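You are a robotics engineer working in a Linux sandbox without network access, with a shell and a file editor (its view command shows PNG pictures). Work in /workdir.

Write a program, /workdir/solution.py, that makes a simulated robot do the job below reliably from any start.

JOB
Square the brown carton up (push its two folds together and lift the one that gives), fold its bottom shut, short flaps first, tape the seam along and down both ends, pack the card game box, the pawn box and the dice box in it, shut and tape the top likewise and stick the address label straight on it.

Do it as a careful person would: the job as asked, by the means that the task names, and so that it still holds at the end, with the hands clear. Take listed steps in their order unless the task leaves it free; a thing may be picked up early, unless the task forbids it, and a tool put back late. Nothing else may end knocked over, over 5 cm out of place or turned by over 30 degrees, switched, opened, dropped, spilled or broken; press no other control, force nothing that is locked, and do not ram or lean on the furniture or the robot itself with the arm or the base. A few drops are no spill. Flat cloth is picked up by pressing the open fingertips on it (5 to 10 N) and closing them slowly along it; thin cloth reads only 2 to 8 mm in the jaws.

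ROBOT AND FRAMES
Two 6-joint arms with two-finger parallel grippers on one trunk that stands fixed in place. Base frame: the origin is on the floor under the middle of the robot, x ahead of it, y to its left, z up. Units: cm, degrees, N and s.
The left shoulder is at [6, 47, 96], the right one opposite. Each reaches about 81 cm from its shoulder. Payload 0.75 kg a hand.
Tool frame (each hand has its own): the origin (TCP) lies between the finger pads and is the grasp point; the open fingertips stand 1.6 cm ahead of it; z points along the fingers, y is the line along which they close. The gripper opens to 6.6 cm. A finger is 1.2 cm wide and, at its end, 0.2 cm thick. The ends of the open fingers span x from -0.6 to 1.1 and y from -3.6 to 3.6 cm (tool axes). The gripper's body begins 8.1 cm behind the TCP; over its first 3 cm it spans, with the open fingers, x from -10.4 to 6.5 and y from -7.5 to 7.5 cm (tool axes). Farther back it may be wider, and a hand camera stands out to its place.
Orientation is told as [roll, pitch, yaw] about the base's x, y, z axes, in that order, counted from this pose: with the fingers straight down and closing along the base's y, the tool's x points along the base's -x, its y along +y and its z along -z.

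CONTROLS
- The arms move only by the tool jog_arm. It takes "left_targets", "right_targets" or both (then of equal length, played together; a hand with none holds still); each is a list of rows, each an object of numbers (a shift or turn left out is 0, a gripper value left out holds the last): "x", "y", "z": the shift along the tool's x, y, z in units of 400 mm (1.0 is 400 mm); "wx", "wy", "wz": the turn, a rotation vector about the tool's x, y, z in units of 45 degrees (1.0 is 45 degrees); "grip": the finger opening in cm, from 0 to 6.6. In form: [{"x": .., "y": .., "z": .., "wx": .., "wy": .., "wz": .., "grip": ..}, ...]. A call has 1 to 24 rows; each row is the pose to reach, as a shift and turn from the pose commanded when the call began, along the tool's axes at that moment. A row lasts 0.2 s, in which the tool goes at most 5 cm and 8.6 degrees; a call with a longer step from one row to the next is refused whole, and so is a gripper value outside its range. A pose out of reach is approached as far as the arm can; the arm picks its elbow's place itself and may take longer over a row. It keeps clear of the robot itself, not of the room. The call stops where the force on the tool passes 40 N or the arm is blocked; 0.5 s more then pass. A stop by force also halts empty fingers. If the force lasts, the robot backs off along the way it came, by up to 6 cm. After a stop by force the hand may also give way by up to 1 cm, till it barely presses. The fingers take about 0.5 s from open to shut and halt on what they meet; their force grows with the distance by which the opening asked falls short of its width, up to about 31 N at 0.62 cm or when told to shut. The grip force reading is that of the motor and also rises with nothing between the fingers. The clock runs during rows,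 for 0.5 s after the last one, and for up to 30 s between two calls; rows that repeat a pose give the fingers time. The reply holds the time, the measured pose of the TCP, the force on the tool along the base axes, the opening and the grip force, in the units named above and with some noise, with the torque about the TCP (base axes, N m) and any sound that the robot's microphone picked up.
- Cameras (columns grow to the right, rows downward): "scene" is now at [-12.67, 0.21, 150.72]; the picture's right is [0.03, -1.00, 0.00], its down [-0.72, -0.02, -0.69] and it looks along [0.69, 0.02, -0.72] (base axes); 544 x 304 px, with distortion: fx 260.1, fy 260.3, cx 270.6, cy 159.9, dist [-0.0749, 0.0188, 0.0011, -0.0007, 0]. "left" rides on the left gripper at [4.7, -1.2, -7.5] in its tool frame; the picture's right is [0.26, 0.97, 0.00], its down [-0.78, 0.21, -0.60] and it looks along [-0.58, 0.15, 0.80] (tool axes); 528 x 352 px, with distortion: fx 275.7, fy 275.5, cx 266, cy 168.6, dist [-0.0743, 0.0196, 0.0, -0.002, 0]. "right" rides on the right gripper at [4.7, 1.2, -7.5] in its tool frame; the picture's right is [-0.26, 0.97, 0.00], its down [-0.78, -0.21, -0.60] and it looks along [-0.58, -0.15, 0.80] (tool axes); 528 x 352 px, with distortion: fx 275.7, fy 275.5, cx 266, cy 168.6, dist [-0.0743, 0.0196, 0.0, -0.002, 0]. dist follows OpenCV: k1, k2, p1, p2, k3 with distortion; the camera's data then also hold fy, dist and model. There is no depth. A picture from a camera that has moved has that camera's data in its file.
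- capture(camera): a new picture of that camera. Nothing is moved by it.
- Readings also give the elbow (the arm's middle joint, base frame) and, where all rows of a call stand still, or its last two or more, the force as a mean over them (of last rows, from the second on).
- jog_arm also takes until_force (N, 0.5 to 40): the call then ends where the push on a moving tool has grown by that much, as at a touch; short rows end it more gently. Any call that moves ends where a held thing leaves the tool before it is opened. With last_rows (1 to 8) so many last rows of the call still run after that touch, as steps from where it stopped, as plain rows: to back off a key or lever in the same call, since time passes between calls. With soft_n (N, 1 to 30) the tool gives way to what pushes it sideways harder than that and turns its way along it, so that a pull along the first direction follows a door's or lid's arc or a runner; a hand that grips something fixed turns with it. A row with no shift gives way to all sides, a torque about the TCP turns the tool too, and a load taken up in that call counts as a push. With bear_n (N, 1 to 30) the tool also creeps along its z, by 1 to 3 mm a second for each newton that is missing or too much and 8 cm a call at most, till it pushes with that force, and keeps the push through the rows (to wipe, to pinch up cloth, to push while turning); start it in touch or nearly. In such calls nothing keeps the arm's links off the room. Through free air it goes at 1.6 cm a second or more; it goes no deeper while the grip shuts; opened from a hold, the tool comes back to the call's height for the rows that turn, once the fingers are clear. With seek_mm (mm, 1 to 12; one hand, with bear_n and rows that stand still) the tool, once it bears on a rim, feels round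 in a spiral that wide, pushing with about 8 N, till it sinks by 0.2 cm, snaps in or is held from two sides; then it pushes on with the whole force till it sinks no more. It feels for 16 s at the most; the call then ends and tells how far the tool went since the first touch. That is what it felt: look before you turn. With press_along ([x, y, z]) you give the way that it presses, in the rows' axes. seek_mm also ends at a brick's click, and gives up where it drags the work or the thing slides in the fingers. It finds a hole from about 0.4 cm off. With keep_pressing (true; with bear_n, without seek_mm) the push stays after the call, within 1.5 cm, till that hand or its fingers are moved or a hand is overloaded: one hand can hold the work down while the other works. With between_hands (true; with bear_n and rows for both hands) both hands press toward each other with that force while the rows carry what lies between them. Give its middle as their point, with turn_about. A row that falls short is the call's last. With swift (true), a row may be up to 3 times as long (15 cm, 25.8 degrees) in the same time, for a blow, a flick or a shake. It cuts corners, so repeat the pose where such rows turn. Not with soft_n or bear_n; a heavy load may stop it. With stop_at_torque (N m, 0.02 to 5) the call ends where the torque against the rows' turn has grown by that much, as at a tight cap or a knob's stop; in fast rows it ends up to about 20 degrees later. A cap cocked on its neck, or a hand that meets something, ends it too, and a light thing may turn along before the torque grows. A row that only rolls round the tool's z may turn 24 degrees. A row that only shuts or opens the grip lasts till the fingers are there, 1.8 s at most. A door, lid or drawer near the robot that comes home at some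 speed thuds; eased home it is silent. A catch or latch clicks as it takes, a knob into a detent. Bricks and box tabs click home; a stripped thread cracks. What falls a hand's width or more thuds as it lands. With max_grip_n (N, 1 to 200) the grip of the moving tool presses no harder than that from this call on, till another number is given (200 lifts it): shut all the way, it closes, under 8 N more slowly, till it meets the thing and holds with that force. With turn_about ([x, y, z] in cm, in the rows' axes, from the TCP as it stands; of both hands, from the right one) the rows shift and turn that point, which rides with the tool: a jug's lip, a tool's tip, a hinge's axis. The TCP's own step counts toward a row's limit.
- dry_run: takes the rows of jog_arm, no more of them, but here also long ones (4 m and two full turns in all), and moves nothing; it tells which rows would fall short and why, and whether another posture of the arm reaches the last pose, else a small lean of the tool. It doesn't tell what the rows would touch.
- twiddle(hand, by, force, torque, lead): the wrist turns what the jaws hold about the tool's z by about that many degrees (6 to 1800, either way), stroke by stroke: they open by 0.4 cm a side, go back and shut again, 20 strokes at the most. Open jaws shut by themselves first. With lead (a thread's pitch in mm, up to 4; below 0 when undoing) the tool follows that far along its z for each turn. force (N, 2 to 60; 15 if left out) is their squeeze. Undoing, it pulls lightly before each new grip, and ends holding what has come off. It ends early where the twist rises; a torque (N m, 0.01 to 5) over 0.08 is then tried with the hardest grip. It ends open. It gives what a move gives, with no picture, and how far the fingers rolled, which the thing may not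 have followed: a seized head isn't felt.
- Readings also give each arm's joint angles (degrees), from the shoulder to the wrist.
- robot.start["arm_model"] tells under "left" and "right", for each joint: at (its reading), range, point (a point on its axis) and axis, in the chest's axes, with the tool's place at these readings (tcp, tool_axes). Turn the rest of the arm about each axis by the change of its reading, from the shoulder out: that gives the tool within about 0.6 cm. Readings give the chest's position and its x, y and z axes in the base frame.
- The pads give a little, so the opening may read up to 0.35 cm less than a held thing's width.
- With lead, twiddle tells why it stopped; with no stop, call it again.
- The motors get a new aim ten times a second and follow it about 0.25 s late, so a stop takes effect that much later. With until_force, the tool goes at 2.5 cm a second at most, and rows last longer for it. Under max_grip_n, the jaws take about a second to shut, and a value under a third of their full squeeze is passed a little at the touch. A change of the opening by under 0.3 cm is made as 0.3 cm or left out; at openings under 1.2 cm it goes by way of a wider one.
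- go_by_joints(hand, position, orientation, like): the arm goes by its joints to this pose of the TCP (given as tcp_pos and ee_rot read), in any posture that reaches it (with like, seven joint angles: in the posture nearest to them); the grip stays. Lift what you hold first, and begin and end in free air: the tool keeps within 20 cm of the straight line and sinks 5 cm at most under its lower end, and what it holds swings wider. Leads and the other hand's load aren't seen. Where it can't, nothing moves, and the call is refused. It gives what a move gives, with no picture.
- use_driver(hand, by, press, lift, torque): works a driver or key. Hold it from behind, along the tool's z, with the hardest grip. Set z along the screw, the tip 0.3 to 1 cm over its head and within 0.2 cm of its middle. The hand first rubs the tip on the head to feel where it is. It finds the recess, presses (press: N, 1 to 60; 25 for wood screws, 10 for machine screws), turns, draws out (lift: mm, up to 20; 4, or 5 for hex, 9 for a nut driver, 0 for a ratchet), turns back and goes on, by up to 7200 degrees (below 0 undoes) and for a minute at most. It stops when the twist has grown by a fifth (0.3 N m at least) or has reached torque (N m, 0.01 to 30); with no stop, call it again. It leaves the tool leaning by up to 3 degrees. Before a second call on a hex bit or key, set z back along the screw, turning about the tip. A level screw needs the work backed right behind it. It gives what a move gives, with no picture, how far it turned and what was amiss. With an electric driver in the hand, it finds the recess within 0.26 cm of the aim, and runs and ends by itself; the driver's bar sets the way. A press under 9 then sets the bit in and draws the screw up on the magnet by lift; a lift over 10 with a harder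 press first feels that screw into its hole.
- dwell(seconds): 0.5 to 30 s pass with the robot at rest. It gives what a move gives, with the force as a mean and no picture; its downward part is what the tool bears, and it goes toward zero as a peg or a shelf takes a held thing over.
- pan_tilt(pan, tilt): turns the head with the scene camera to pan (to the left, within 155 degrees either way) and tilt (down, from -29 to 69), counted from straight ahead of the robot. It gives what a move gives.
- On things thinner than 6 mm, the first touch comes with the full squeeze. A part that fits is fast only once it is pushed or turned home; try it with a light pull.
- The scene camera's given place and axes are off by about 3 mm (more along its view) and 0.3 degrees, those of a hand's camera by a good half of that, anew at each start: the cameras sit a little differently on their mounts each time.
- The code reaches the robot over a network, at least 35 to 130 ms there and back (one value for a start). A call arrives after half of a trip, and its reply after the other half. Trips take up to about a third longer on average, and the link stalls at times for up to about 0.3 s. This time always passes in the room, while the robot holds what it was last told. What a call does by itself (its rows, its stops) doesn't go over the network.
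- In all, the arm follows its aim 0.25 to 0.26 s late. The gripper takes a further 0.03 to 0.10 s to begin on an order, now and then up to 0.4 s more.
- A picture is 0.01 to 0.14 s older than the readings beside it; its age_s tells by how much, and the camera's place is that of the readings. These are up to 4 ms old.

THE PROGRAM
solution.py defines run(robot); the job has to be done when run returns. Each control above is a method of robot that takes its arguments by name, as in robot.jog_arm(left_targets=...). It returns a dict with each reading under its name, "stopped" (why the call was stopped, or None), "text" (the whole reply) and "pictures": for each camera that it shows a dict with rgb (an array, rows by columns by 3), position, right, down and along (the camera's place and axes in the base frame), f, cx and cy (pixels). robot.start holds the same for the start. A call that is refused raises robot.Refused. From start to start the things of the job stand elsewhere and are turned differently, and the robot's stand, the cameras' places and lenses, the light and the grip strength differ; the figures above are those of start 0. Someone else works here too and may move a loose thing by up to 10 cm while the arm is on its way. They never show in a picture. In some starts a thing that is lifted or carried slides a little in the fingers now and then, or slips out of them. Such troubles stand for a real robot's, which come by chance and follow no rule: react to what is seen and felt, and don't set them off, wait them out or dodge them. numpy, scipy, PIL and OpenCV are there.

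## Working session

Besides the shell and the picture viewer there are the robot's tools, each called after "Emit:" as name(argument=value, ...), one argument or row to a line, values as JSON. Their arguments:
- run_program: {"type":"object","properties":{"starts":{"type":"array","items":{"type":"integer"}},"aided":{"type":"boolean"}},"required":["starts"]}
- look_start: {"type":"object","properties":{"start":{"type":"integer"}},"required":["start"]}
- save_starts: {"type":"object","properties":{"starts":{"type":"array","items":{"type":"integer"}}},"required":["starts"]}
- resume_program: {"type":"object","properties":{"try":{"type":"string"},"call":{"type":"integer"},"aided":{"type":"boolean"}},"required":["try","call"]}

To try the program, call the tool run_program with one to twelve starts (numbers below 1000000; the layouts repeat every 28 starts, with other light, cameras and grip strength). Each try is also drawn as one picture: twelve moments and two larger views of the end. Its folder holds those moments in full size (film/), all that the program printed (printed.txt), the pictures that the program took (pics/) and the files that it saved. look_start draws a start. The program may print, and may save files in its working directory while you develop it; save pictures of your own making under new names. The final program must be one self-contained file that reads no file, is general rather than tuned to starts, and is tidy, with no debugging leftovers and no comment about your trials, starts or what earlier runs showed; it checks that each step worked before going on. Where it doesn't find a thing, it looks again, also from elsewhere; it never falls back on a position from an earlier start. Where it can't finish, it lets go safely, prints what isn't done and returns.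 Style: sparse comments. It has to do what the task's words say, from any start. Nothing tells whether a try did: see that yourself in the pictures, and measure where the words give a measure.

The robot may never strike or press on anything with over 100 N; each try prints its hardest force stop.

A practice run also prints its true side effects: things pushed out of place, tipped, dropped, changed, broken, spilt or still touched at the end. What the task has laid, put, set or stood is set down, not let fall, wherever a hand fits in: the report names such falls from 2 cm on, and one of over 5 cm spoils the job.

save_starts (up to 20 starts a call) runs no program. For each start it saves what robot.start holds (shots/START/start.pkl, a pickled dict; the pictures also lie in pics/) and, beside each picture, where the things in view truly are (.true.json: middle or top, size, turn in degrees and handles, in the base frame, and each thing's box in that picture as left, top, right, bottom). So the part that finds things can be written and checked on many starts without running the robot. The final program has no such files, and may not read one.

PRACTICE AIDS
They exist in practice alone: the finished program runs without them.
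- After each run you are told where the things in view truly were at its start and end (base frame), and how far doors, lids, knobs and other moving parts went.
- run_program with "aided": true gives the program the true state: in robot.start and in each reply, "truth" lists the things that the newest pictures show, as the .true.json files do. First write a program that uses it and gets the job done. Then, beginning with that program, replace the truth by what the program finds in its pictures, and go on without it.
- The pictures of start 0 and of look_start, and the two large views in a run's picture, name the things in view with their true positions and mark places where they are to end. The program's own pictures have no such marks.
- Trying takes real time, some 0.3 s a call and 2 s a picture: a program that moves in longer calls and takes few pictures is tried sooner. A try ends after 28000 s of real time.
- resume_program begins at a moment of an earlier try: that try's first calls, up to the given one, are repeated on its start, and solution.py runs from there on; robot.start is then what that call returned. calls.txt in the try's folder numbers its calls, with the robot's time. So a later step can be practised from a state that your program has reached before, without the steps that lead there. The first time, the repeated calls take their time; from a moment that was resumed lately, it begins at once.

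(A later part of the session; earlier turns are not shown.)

View /workdir/tmp/m.png

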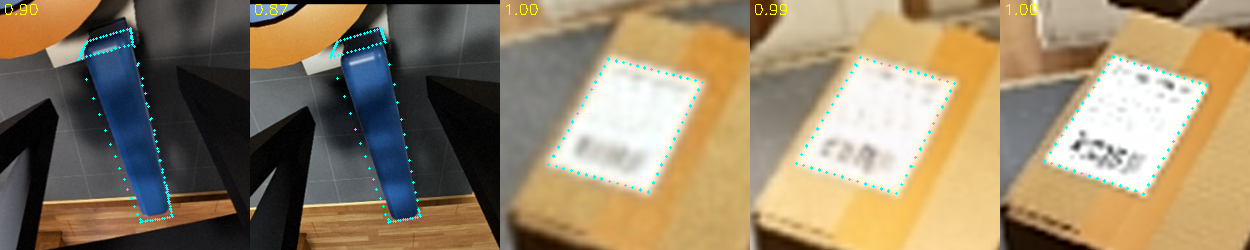

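```bash
cd /workdir && wc -l src/*.py && cat final && cat mk
```

```text
Run 057: fingertip ENDS are frictionless on walls (squeeze does not lift). Call 220 = bottom taped, gun back, hands free. Trying V-block corner grip with pad edges.
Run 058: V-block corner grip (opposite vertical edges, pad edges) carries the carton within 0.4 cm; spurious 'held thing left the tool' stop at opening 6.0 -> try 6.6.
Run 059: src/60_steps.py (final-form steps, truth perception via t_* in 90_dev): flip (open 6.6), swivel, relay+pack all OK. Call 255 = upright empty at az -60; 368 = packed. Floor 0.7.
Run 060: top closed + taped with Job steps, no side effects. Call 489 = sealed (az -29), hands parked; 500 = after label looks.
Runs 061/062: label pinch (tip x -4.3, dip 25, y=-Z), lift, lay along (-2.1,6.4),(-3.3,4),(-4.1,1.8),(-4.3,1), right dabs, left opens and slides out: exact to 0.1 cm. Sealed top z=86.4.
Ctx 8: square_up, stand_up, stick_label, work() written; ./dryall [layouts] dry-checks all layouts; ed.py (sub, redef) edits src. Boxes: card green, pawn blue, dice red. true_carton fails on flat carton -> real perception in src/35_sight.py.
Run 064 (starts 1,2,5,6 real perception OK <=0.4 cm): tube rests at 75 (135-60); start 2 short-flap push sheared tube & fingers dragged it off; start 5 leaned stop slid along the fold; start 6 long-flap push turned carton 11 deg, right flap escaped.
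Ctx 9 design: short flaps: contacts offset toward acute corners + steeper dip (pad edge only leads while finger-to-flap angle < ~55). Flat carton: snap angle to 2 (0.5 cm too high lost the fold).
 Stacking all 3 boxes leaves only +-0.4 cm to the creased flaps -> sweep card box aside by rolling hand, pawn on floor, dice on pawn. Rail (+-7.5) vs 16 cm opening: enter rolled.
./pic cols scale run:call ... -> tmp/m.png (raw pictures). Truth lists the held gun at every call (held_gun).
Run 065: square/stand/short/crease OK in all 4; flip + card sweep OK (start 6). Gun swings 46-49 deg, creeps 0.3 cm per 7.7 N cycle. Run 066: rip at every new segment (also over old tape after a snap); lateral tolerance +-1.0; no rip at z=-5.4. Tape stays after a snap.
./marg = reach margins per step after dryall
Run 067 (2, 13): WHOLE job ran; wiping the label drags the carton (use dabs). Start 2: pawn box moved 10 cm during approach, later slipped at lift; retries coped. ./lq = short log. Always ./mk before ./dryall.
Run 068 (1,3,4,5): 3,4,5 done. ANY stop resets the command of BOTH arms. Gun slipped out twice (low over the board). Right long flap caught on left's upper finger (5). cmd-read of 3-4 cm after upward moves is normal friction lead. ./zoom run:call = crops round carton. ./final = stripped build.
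   212 src/10_geom.py
   423 src/20_arm.py
    95 src/30_board.py
   102 src/35_sight.py
    66 src/40_carton.py
   120 src/45_tape.py
   263 src/50_station.py
   667 src/60_steps.py
   183 src/90_dev.py
  2131 total
#!/bin/bash
# builds the self-contained solution
cd /workdir; cat src/[1-8]*.py | grep -v '#dev$' > solution.py; python3 -m py_compile solution.py; wc -l solution.py; cp solution.py old/final_$(date +%d_%H%M).py
#!/bin/bash
# mk exp.py [run call]
cd /workdir; { cat src/[1-9]*.py; if [ -n "$2" ]; then echo "RESUME = ('$2', $3)"; else echo "RESUME = None"; fi; cat exp/common.py $1; } > solution.py; python3 -m py_compile solution.py
[ -n "$2" ] && [ -z "$NODRY" ] && python3 dry.py
true
```

```bash
cd /workdir && cat src/10_geom.py src/20_arm.py
```

```text
"""Squares a carton, tapes its bottom, packs it, tapes its top and labels it. Units: cm, degrees."""
import contextlib
import copy
import itertools
import re
from functools import partial

import cv2
import numpy as np
from scipy.optimize import least_squares, minimize
from scipy.spatial.distance import cdist
from scipy.spatial.transform import Rotation

X, Y, Z = np.eye(3)
DOWN = np.diag([-1.0, 1.0, -1.0])
TABLE = 75.9


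class Failed(Exception):
    pass


class Jammed(Failed):
    pass


def vec(*a):
    return np.array(a, float)


def unit(v):
    return np.asarray(v, float) / np.linalg.norm(v)


def turn(w):
    return cv2.Rodrigues(np.radians(np.asarray(w, float)))[0]


def turn_of(R):
    return Rotation.from_matrix(R).as_rotvec(degrees=True)


def from_rpy(angles):
    return Rotation.from_euler('xyz', angles, degrees=True).as_matrix() @ DOWN


def to_rpy(R):
    return Rotation.from_matrix(R @ DOWN).as_euler('xyz', degrees=True)


def aim(z, y):
    """Axes with this z and a y as near to the given one as can be."""
    z = unit(z)
    y = unit(y - z * (z @ y))
    return np.column_stack([np.cross(y, z), y, z])


def sind(a):
    return np.sin(np.radians(a))


def cosd(a):
    return np.cos(np.radians(a))


def wrap(a, period=360):
    return (a + period / 2) % period - period / 2


def heading(azimuth, dip=0):
    return vec(cosd(azimuth) * cosd(dip), sind(azimuth) * cosd(dip), -sind(dip))


def pointing(azimuth, dip):
    """Tool axes that point this way, with the fingers side by side and the camera underneath."""
    return aim(heading(azimuth, dip), heading(azimuth + 90))


class Pose:
    def __init__(self, p=(0, 0, 0), R=np.eye(3)):
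        self.p, self.R = np.array(p, float), np.array(R, float)

    def __matmul__(self, other):
        if isinstance(other, Pose):
            return Pose(self.p + self.R @ other.p, self.R @ other.R)
        return self.p + np.asarray(other, float) @ self.R.T

    def inv(self):
        return Pose(-self.R.T @ self.p, self.R.T)

    def shifted(self, d):
        return Pose(self.p + d, self.R)

    def turned(self, w, about=None):
        about = self.p if about is None else about
        return Pose(about + turn(w) @ (self.p - about), turn(w) @ self.R)

    def nudged(self, x):
        return Pose(self.p + x[3:6], turn(x[:3]) @ self.R)

    def minus(self, other):
        return np.r_[turn_of(self.R @ other.R.T), self.p - other.p]

    def toward(self, other, part):
        return self.nudged(other.minus(self) * part)

    @property
    def yaw(self):
        return np.degrees(np.arctan2(self.R[1, 0], self.R[0, 0]))


def flat_pose(x, y, yaw, z=TABLE):
    return Pose((x, y, z), turn(Z * yaw))


class Block:
    """A solid box between two corners given in its own frame."""

    def __init__(self, pose, low, high):
        self.pose, self.low, self.high = pose, vec(*low), vec(*high)

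    def distance(self, points):
        local = (points - self.pose.p) @ self.pose.R
        out = np.maximum(self.low - local, local - self.high)
        return np.linalg.norm(np.maximum(out, 0), axis=-1) + np.minimum(out.max(-1), 0)

    def points(self, count=2):
        return self.pose @ np.array(list(itertools.product(*np.linspace(self.low, self.high, count).T)))


class Camera:
    def __init__(self, name, picture):
        self.name, self.image = name, np.asarray(picture['rgb'], np.float32)
        axes = np.column_stack([picture[k] for k in ('right', 'down', 'along')])
        self.pose = Pose(picture['position'], Rotation.from_matrix(axes).as_matrix())
        self.f = vec(picture['f'], picture.get('fy', picture['f']))
        self.centre = vec(picture['cx'], picture['cy'])
        self.dist = np.array(picture.get('dist', np.zeros(5)), float)

    def at(self, pose):
        other = copy.copy(self)
        other.pose = pose
        return other

    def project(self, points):
        c = (points - self.pose.p) @ self.pose.R
        depth = np.maximum(c[..., 2], 1e-3)
        x, y = c[..., 0] / depth, c[..., 1] / depth
        k1, k2, p1, p2, k3 = self.dist
        r2 = np.minimum(x * x + y * y, 2.5)
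        gain = 1 + r2 * (k1 + r2 * (k2 + r2 * k3))
        u = x * gain + 2 * p1 * x * y + p2 * (r2 + 2 * x * x)
        v = y * gain + 2 * p2 * x * y + p1 * (r2 + 2 * y * y)
        return np.clip(np.stack([u, v], -1) * self.f + self.centre, -3000, 3000)

    def rays(self, pixels):
        K = np.array([[self.f[0], 0, self.centre[0]], [0, self.f[1], self.centre[1]], [0, 0, 1]])
        flat = cv2.undistortPoints(np.asarray(pixels, float).reshape(-1, 1, 2), K, self.dist).reshape(-1, 2)
        return np.c_[flat, np.ones(len(flat))] @ self.pose.R.T

    def on_level(self, pixels, z):
        rays = self.rays(pixels)
        return self.pose.p + rays * (z - self.pose.p[2]) / rays[:, 2:]

    def pixels(self, uv, image=None):
        """Values at these pixels; not a number outside the picture."""
        image = self.image if image is None else image
        uv = np.asarray(uv, np.float32)
        flat = uv.reshape(-1, 2)
        padded = np.resize(flat, (len(flat) // 1024 + 1, 1024, 2))
        out = cv2.remap(image, padded, None, cv2.INTER_LINEAR, borderMode=cv2.BORDER_CONSTANT,
                        borderValue=(np.nan,) * 4)
        return out.reshape(-1, *image.shape[2:])[:len(flat)].reshape(*uv.shape[:-1], *image.shape[2:])

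    def sample(self, points, image=None):
        return self.pixels(self.project(points), image)

    def covered(self, solids):
        """The pixels of these convex solids, each given by its corners."""
        mask = np.zeros(self.image.shape[:2], np.uint8)
        for corners in solids:
            if ((corners - self.pose.p) @ self.pose.R[:, 2]).min() > 0.5:
                cv2.fillConvexPoly(mask, cv2.convexHull(np.round(self.project(corners)).astype(np.int32)), 1)
        return mask > 0

    def across(self, points, tangents, reach, half=0.4):
        """Colour profiles across lines, in half pixels from their left to their right as seen."""
        uv = self.project(points)
        along = self.project(points + tangents * half) - uv
        normal = np.c_[-along[:, 1], along[:, 0]] / (np.linalg.norm(along, axis=1, keepdims=True) + 1e-9)
        steps = np.arange(-reach, reach + 0.01, 0.5)[None, :, None] * normal[:, None]
        profiles = sum(self.pixels((uv + k * along)[:, None] + steps) for k in (-1, -0.5, 0, 0.5, 1)) / 5
        return uv, normal, profiles


def peaks(response):
    """Offset (pixels from the middle) and height of each profile's best inner peak."""
    response = np.nan_to_num(response)
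    rows, best = np.arange(len(response)), response.argmax(1)
    inner = np.clip(best, 1, response.shape[1] - 2)
    a, b, c = (response[rows, inner + k] for k in (-1, 0, 1))
    fine = np.clip(0.5 * (a - c) / (a - 2 * b + c - 1e-9), -0.5, 0.5)
    return (inner + fine - (response.shape[1] - 1) / 2) / 2, np.where(best == inner, b, 0)


def saturation(rgb):
    return (rgb.max(-1) - rgb.min(-1)) / (rgb.max(-1) + 5)


def tip(p, R, at=(0, 0, 1.6)):
    """The tool pose that puts the fingertips, or another point of the tool, at p."""
    return Pose(np.asarray(p, float) - R @ np.asarray(at, float), R)


JOINTS = [0, 1, 3, 4, 5, 6]
MOST_STRETCH = 59.4
# Degrees by which a joint trails: by friction alone, and per kg m of load by friction and by giving way.
LAG = vec(0.17, 0.27, 0.25, 0.22, 0.18, 0.28)
LOAD_LAG = vec(0.0, 0.8, 0.7, 2.0, 1.0, 1.0)
SAG = vec(3.0, 1.35, 1.35, 4.0, 3.0, 4.0)
STIFFNESS = vec(1.05, 4.6, 4.0, 0.6, 1.1, 0.18)  # N m per degree
MOST_STRAIN = vec(3.0, 0.0, 0.0, 2.0, 1.2, 1.0)
# Joint offsets, then the camera's turn and shift on its mount, then the shift of the arm's foot.
CALIBRATION_SPREAD = np.r_[[2.5] * 6, [0.2] * 3, [0.2] * 3, 0.7, 0.7, 0.15]
# Corners of the gripper's rail, of the housing opposite its camera, and of that camera.
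HAND = np.vstack([list(itertools.product(*sides)) for sides in (
    ((-2.5, 2.5), np.linspace(-7.6, 7.6, 7), (-10.3, -7.6)),
    ((-11.5, -9, -6.5), (-3, 0, 3), (-14, -9.5)),
    ((4.5, 6.4), (-2.5, 0, 2.5), (-9.5, -7.3)))])


def finger_points(opening, side, spare=0.0):
    return np.array([(x * (0.55 + 0.34 * back + spare), side * (opening / 2 + y), 1.6 - back + spare) for x in (-1, 1)
                     for back in (0, 1.3, 2.6, 4.4, 6.6) for y in (0.07 * back - spare, 0.2 + 0.39 * back + spare)])


def hand_points(opening):
    return np.vstack([HAND, finger_points(opening, -1)[1::2], finger_points(opening, 1)[1::2]])


class Arm:
    """Kinematics of one arm, with what pictures of the board have told about its errors."""

    def __init__(self, name, start):
        model, chest = start['arm_model'][name], np.array(start['chest position'], float)
        self.name, self.side = name, 1 if name == 'left' else -1
        self.home = np.array(model['at'])[JOINTS]
        self.limits = np.array(model['range'])[JOINTS]
        self.points = np.array(model['point'])[JOINTS] + chest
        self.axes = np.array([unit(model['axis'][j]) for j in JOINTS])
        self.tool = Pose(model['tcp'] + chest, Rotation.from_matrix(np.array(model['tool_axes']).T).as_matrix())
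        self.errors = np.zeros(len(CALIBRATION_SPREAD))
        self.doubt = np.diag(CALIBRATION_SPREAD ** 2)
        self.trim = np.zeros(6)
        self.read(start)
        self.mount = self.reading.inv() @ Camera(name, start['pictures'][name]).pose
        self.empty()
        self.restart()

    def empty(self):
        """Forgets what the hand held: its name and width, mass and middle, outline, and the way it came."""
        self.held, self.load, self.cargo, self.trail = None, (0.0, np.zeros(3)), np.zeros((0, 3)), []
        self.contact = Z

    def read(self, reply):
        self.reading = Pose(reply[self.name + '_tcp_pos'], from_rpy(reply[self.name + '_ee_rot']))
        self.joints = np.array(reply[self.name + '_joint angles'])[JOINTS]
        self.opening, self.squeeze = reply[self.name + '_gripper_width'], reply[self.name + '_gripper_force']
        self.force = np.array(reply[self.name + '_ft_force']) #dev

    def restart(self, command=None):
        self.command, self.adrift = command or self.reading, command is None
        self.goal, self.goal_joints = self.pose, self.joints + self.errors[:6]
        self.lead, self.push, self.strain = np.zeros(6), np.zeros(3), np.zeros(6)

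    def chain(self, q):
        R, t, points, axes = np.eye(3), np.zeros(3), [], []
        for point, axis, angle in zip(self.points, self.axes, q - self.home):
            points.append(R @ point + t)
            axes.append(R @ axis)
            step = turn(axis * angle)
            t, R = t + R @ (point - step @ point), R @ step
        return Pose(t, R) @ self.tool, np.array(points), np.array(axes)

    @property
    def bounds(self):
        return self.limits.T + self.errors[:6] + [[2], [-2]]

    def stretch(self, pose):
        """The distance from the shoulder to the wrist."""
        return np.linalg.norm(pose @ (-20 * Z) - self.points[1] - self.errors[12:])

    def within_reach(self, pose):
        """The pose, leaned a little toward the shoulder where the arm is too short for it."""
        stretch, point = self.stretch(pose), pose @ self.contact
        if stretch < MOST_STRETCH:
            return pose
        axis = np.cross(pose @ (-20 * Z) - point, self.points[1] - point) / stretch
        return pose.turned(unit(axis) * min(10, np.degrees((stretch - MOST_STRETCH) / np.linalg.norm(axis))), point)

    def solve(self, pose, q, rounds=30, free_wrist=False):
        """True joint angles near q for this pose, and how far they miss it."""
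        pose = self.within_reach(pose).shifted(-self.errors[12:])
        low, high = self.bounds + free_wrist * np.outer([-999, 999], [0, 0, 0, 1, 1, 1])
        for _ in range(rounds):
            now, points, axes = self.chain(q)
            miss = np.r_[pose.p - now.p, 20 * cv2.Rodrigues(pose.R @ now.R.T)[0].ravel()]
            if np.linalg.norm(miss) < 0.01:
                break
            J = np.vstack([np.cross(axes, now.p - points).T, 20 * axes.T])
            step = np.degrees(J.T @ np.linalg.solve(J @ J.T + 0.3 * np.eye(6), miss))
            q = np.clip(q + step / max(1, np.abs(step).max() / 20), low, high)
        return q, np.linalg.norm(miss)

    def postures(self, pose):
        """The joint angles for this pose with the wrist bent either way."""
        if self.stretch(pose) > MOST_STRETCH + 4:
            return []
        wrist = pose @ (-20 * Z) - self.points[1]
        seed = vec(-self.side * np.degrees(np.arctan2(wrist[1], wrist[0])), 10, 90, 0, 60, 0)
        q, miss = self.solve(pose, seed, rounds=80, free_wrist=True)
        both = [wrap(q), wrap(q * [1, 1, 1, 1, -1, 1] + [0, 0, 0, 180, 0, 180])]
        return [q for q, miss in (self.solve(pose, q) for q in both) if miss < 0.3]

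    def follow(self, q, poses):
        """Joint angles along straight legs through the poses; None if out of reach or if the wrist would whirl."""
        track = [q]
        for a, b in zip(poses, poses[1:]):
            gap = b.minus(a)
            count = int(max(np.linalg.norm(gap[:3]) / 8, np.linalg.norm(gap[3:]) / 3)) + 1
            for i in range(count):
                q, miss = self.solve(a.toward(b, (i + 1) / count), q)
                if miss > 0.5 or np.abs(q - track[-1]).max() > 25:
                    return None
                track.append(q)
        return np.array(track)

    def best_track(self, poses):
        """The easiest way through the poses from any posture, with its cost."""
        tracks = [t for t in (self.follow(q, poses) for q in self.postures(poses[0])) if t is not None]
        costs = [np.abs(np.diff(t, axis=0)).max(initial=0) + np.abs(t[0] - self.goal_joints).max() / 20
                 + np.maximum(15 - np.minimum(t - self.bounds[0], self.bounds[1] - t), 0).max() for t in tracks]
        strained = 5 * max(0, max(map(self.stretch, poses)) - 57)
        return (tracks[np.argmin(costs)], min(costs) + strained) if tracks else (None, np.inf)

    def easiest(self, ways):
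        return min(ways, key=lambda poses: self.best_track(poses)[1])

    def either_way(self, poses):
        """These poses or the same with the hand rolled half round."""
        return self.easiest([poses, [pose @ Pose(R=turn(180 * Z)) for pose in poses]])

    def hull(self, q):
        """Balls that cover the arm, the hand and what it holds: middles and radii."""
        tool, points, _ = self.chain(q)
        wrist = tool @ (-20 * Z)
        links = np.vstack([np.linspace(points[1], points[2], 5), np.linspace(points[2], wrist, 9),
                           np.linspace(wrist, tool @ (-13 * Z), 3)])
        hand = tool @ np.vstack([hand_points(self.opening), self.cargo])
        return np.vstack([links, hand]) + self.errors[12:], np.r_[[3.8] * len(links), [0] * len(hand)]

    def true_pose(self, errors):
        change = self.chain(self.joints + errors[:6])[0].minus(self.chain(self.joints)[0])
        return self.reading.nudged(change).shifted(errors[12:])

    @property
    def pose(self):
        return self.true_pose(self.errors)

    @property
    def eye(self):
        return self.mount.nudged(self.errors[6:12])

    def camera_pose(self, errors=None):
        errors = self.errors if errors is None else errors
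        return self.true_pose(errors) @ self.mount.nudged(errors[6:12])

    def learn(self, seen, spread):
        """Kalman update with a camera pose measured on the board."""
        noise = spread + np.diag(np.repeat([0.15, 0.08], 3) ** 2)
        errors = self.errors.copy()
        for _ in range(2):
            guess = self.camera_pose(errors)
            H = np.array([self.camera_pose(errors + 0.1 * e).minus(guess) * 10 for e in np.eye(len(errors))]).T
            gain = self.doubt @ H.T @ np.linalg.inv(H @ self.doubt @ H.T + noise)
            errors = self.errors + gain @ (seen.minus(guess) + H @ (errors - self.errors))
        change = errors - self.errors
        self.errors, self.doubt = errors, self.doubt - gain @ H @ self.doubt
        self.goal_joints = self.goal_joints + change[:6]
        self.goal = self.chain(self.goal_joints)[0].shifted(errors[12:])

    def levers(self, q):
        tool, points, axes = self.chain(q)
        return np.cross(axes, tool @ self.contact - points) / 100

    def torques(self, q):
        """What the weight of the arm and its load puts on each joint (kg m)."""
        tool, points, axes = self.chain(q)
        masses = ((0.8, 0.35 * points[1] + 0.65 * points[2], 2), (0.75, (points[2] + tool @ (-20 * Z)) / 2, 3),
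                  (0.8, tool @ (-11 * Z), 6), (self.load[0], tool @ self.load[1], 6))
        return sum(mass * np.cross(axes, at - points)[:, 2] * (np.arange(6) < joints) for mass, at, joints in masses) / -100

    def needed_strain(self):
        """How far to lead the soft joints so that they stop giving way to the present load."""
        miss = self.goal_joints - self.joints - self.errors[:6]
        return np.clip(self.strain + 0.8 * miss, -MOST_STRAIN, MOST_STRAIN)

    def plan(self, poses, push, strain, ramp):
        """For each pose the push (N), the joint angles, the side of their friction, and the pose to command."""
        q, lead, steps = self.goal_joints, self.lead, []
        efforts = np.linspace(np.r_[self.push, self.strain], np.r_[push, strain], ramp + 1)
        for k, pose in enumerate(poses):
            push, strain = np.split(efforts[min(k + 1, ramp)], [3])
            after, miss = self.solve(pose, q)
            if miss > 1.5:
                raise Failed(f'the {self.name} hand cannot reach {np.round(pose.p)}')
            torques = self.torques(after)
            q, lead = after, np.clip(lead + 6 * (after - q), -1, 1)
            ahead = lead * (LAG + LOAD_LAG * np.abs(torques)) - SAG * torques + self.trim
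            ahead = ahead + self.levers(q) @ push / STIFFNESS + strain
            steps.append((pose, push, strain, q, lead, self.chain(q - self.errors[:6] + ahead)[0]))
        return steps

    def row(self, command, grip):
        local = self.command.inv() @ command
        values = np.r_[local.p / 40, turn_of(local.R) / 45]
        row = dict(zip(('x', 'y', 'z', 'wx', 'wy', 'wz'), map(float, values)))
        return row if grip is None else dict(row, grip=float(grip))


def short_steps(plans):
    """Splits the steps whose commands lie farther apart than a row may go."""
    short, last = {arm: [] for arm in plans}, {arm: arm.command for arm in plans}
    for steps in zip(*plans.values()):
        gaps = [step[-1].minus(last[arm]) for arm, step in zip(plans, steps)]
        count = int(max(max(np.linalg.norm(g[:3]) / 8.4, np.linalg.norm(g[3:]) / 4.8) for g in gaps)) + 1
        for arm, step in zip(plans, steps):
            short[arm] += [(*step[:-1], last[arm].toward(step[-1], (i + 1) / count)) for i in range(count)]
            last[arm] = step[-1]
    return short


class Body:
    """Both arms and the cameras, moved along paths of true poses."""

    def __init__(self, robot):
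        self.robot = robot
        self.left, self.right = Arm('left', robot.start), Arm('right', robot.start)
        self.arms, self.sounds = (self.left, self.right), ''
        self.things = {'table': Block(Pose(), (0, -99, 0), (150, 99, TABLE)),
                       'stand': Block(Pose(), (-40, -60, 0), (21, 60, 83.5))}

    def take(self, reply):
        for arm in self.arms:
            arm.read(reply)
            if reply['stopped']:
                arm.restart()
        self.sounds += str(reply.get('heard') or '')
        return reply

    def heard(self, sound):
        """Whether this sound has come since the last time of asking."""
        found, self.sounds = sound in self.sounds, self.sounds.replace(sound, '')
        return found

    def drive(self, paths, speed=15.0, grip=None, push=None, firm=False, spin=32.0, **options):
        """Plays {arm: poses} together at this speed (cm/s), each hand pushing with the force given for it."""
        fine, ramp = {arm: [arm.goal] for arm in paths}, 0
        pushes = {arm: np.zeros(3) if push is None else push.get(arm, np.zeros(3)) for arm in paths}
        change = max(np.linalg.norm(pushes[arm] - arm.push) for arm in paths)
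        for k in range(max(map(len, paths.values()))):
            legs = {arm: (fine[arm][-1], poses[min(k, len(poses) - 1)]) for arm, poses in paths.items()}
            gaps = [b.minus(a) for a, b in legs.values()]
            count = max(max(np.linalg.norm(g[3:]) / speed, np.linalg.norm(g[:3]) / spin) for g in gaps)
            count = max(1, int(np.ceil(max(count / 0.2, 0 if k else change / 2.5) - 1e-6)))
            ramp = ramp or count
            for arm, (a, b) in legs.items():
                fine[arm] += [a.toward(b, (i + 1) / count) for i in range(count)]
        plans = {arm: arm.plan(poses[1:], pushes[arm], arm.needed_strain() * firm, ramp) for arm, poses in fine.items()}
        self.play(plans, grip if isinstance(grip, dict) else dict.fromkeys(paths, grip), options)

    def play(self, plans, grips, options):
        losses = 0
        while any(plans.values()):
            plans = short_steps(plans)
            rows = {arm.name + '_targets': [arm.row(step[-1], grips.get(arm)) for step in steps[:24]]
                    for arm, steps in plans.items()}
            stopped = self.take(self.robot.jog_arm(**rows, **options))['stopped']
            # A pad that comes off the card also counts as a thing lost, so the opening decides.
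            row = stopped and re.search(r'row (\d+)', stopped)
            done = int(row[1]) - 1 if row else 0 if stopped else 24
            for arm, steps in plans.items():
                arm.trail += [step[3] for step in steps[:done:4]]
                if not stopped:
                    arm.goal, arm.push, arm.strain, arm.goal_joints, arm.lead, arm.command = steps[:24][-1]
            self.check_holds()
            losses += bool(stopped)
            if stopped and ('left the tool' not in stopped or losses > 5):
                raise Failed(stopped)
            plans = {arm: steps[done:] for arm, steps in plans.items()}

    def move(self, arm, *poses, **options):
        self.drive({arm: poses}, **options)

    def glide(self, arm, *stops):
        """Moves gently through these joint angles."""
        stops = [arm.goal_joints, *stops]
        track = np.vstack([np.linspace(a, b, int(np.abs(b - a).max() / 24) + 2)[1:] for a, b in zip(stops, stops[1:])])
        self.move(arm, *(arm.chain(q)[0].shifted(arm.errors[12:]) for q in track), spin=41)

    def settle(self, *arms, within=0.2, tries=2):
        """Trims the command until the readings are at the goal; for free air only."""
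        for _ in range(tries):
            misses = {arm: arm.goal.minus(arm.pose) for arm in arms}
            off = [arm for arm, m in misses.items() if np.linalg.norm(m * np.repeat([0.2, 1], 3)) > within]
            if not off:
                return
            for arm in off:
                miss = arm.goal_joints - arm.joints - arm.errors[:6]
                miss[np.abs(miss) < 0.12] = 0
                arm.trim = np.clip(arm.trim + 0.7 * miss * (np.abs(arm.lead) == 1), -1.5, 1.5)
                arm.lead = np.where(miss == 0, arm.lead, np.sign(miss))
            self.drive({arm: [arm.goal] for arm in off})

    def grip(self, arm, opening, force=200):
        rows = {arm.name + '_targets': [arm.row(arm.command, opening)] * 2}
        self.take(self.robot.jog_arm(**rows, max_grip_n=force))

    def seize(self, arm, name, least, most, force=200):
        """Shuts the fingers on a thing, which has to keep them so far apart."""
        self.grip(arm, 0, force)
        S(arm) #dev
        if not least <= arm.opening <= most:
            raise Failed(f'the fingers missed the {name}')
        arm.held, arm.trail = (name, least), [arm.goal_joints]

    def release(self, arm, opening):
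        arm.empty()
        self.grip(arm, opening)

    def check_holds(self):
        for arm in self.arms:
            if arm.held and arm.opening < 0.8 * arm.held[1]:
                name = arm.held[0]
                arm.empty()
                raise Failed(f'the {name} slipped out of the fingers')

    def let_go(self):
        """Takes back what the hands carry, opens them and draws them clear."""
        paths = {}
        for arm in self.arms:
            with contextlib.suppress(Failed):
                for q in arm.trail[::-1] if arm.held else ():
                    self.jump(arm, q)
            arm.empty()
            back = Z if arm.goal.R[2, 2] < -0.85 else unit(0.3 * Z - arm.goal.R[:, 2])
            paths[arm], q = [arm.goal] * 3, arm.goal_joints
            for distance in range(2, 25, 2):
                if self.room(arm, [q])[0] > (3 if distance > 10 else 9):
                    break
                q, miss = arm.solve(arm.goal.shifted(distance * back), q)
                paths[arm] += [arm.goal.shifted(distance * back)] * int(miss < 1)
        with contextlib.suppress(Failed):
            self.drive(paths, speed=8, grip=6.6, max_grip_n=200)

    def room(self, arm, track, ignore=()):
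        """For each set of joint angles, the least distance between this arm and anything else."""
        other = self.left if arm is self.right else self.right
        others, reach = other.hull(other.goal_joints)
        blocks = [block for name, block in self.things.items() if name not in ignore]
        return np.array([min((cdist(points, others) - reach - radii[:, None]).min() - 1,
                             *((block.distance(points) - radii).min() for block in blocks))
                         for points, radii in map(arm.hull, track)])

    def effort(self, arm, poses, *touched):
        """How awkward and how cramped it is for this arm to follow the poses."""
        track, cost = arm.best_track(poses)
        return cost if track is None else cost + 8 * max(0, 2.5 - self.room(arm, track, ('table', *touched)).min())

    def jump(self, arm, q, splits=3):
        """Goes by the joints, which also makes the commanded pose known."""
        aimed = np.clip(q - arm.errors[:6] - SAG * arm.torques(q), *(arm.limits + [0.5, -0.5]).T)
        command = arm.chain(aimed)[0]
        try:
            reply = self.robot.go_by_joints(hand=arm.name, position=command.p.tolist(),
                                            orientation=to_rpy(command.R).tolist(), like=np.insert(aimed, 2, 0).tolist())
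        except self.robot.Refused as refusal:
            if not splits:
                raise Failed(f'the {arm.name} arm would not move: {refusal}')
            self.jump(arm, (arm.goal_joints + q) / 2, splits - 1)
            return self.jump(arm, q, splits - 1)
        stopped = self.take(reply)['stopped']
        arm.restart(None if stopped else command)
        arm.trim, arm.trail = np.zeros(6), arm.trail + [arm.goal_joints]
        self.check_holds()
        if stopped:
            raise Failed(f'the {arm.name} arm was stopped: {stopped}')

    def travel(self, arm, goal):
        """Goes to these joint angles, over and around what is in the way."""
        start, chance = arm.goal_joints, np.random.default_rng(0)
        up, out = vec(0, -12, 0, 0, 0, 0), vec(-15, 0, 0, 0, 0, 0)
        routes = [[]] + [[start + a * up + c * out, goal + b * up + c * out]
                         for c in (0, 1, 3) for a, b in ((1, 1), (2, 2), (3, 3), (1, 3), (3, 1))]
        routes += [[start + up, (start + goal) / 2 + 2 * up + chance.normal(0, 30, 6), goal + up] for _ in range(30)]
        ends = self.room(arm, [start, goal]).min()
        best = (-np.inf, None)
        for route in routes:
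            stops = [start, *np.clip(np.reshape(route, (-1, 6)), *arm.bounds), goal]
            legs = [np.linspace(a, b, int(np.abs(b - a) @ (1, 1, 0.8, 0.4, 0.4, 0.2) / 4) + 2)
                    for a, b in zip(stops, stops[1:])]
            best = max(best, (self.room(arm, np.vstack(legs)).min(), stops), key=lambda choice: choice[0])
            if best[0] > min(3.5, ends - 0.2):
                break
        if best[0] < min(1.0, ends - 0.5):
            raise Failed(f'the {arm.name} arm found no free way')
        for q in best[1][1:]:
            self.jump(arm, q)

    def reach(self, arm, pose, then=(), **options):
        """Goes through free air to the pose, in a posture from which the further poses can be followed."""
        track, _ = arm.best_track([pose, *then])
        if track is None:
            raise Failed(f'the {arm.name} arm has no posture for the work at {np.round(pose.p)}')
        straight = arm.follow(arm.goal_joints, [arm.goal, pose])
        direct = straight is not None and np.abs(straight[-1] - track[0]).max() < 20 and not arm.adrift
        if direct:
            room = self.room(arm, straight)
            direct = room.min() > min(2.5, room[0] - 0.2, room[-1] - 0.2) and np.abs(np.diff(straight, axis=0)).max() < 16
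        if not direct:
            self.travel(arm, track[0])
        self.move(arm, pose, **{'speed': 20, 'spin': 40, **options})

    def picture(self, name):
        return Camera(name, self.robot.capture(camera=name)['pictures'][name])
```

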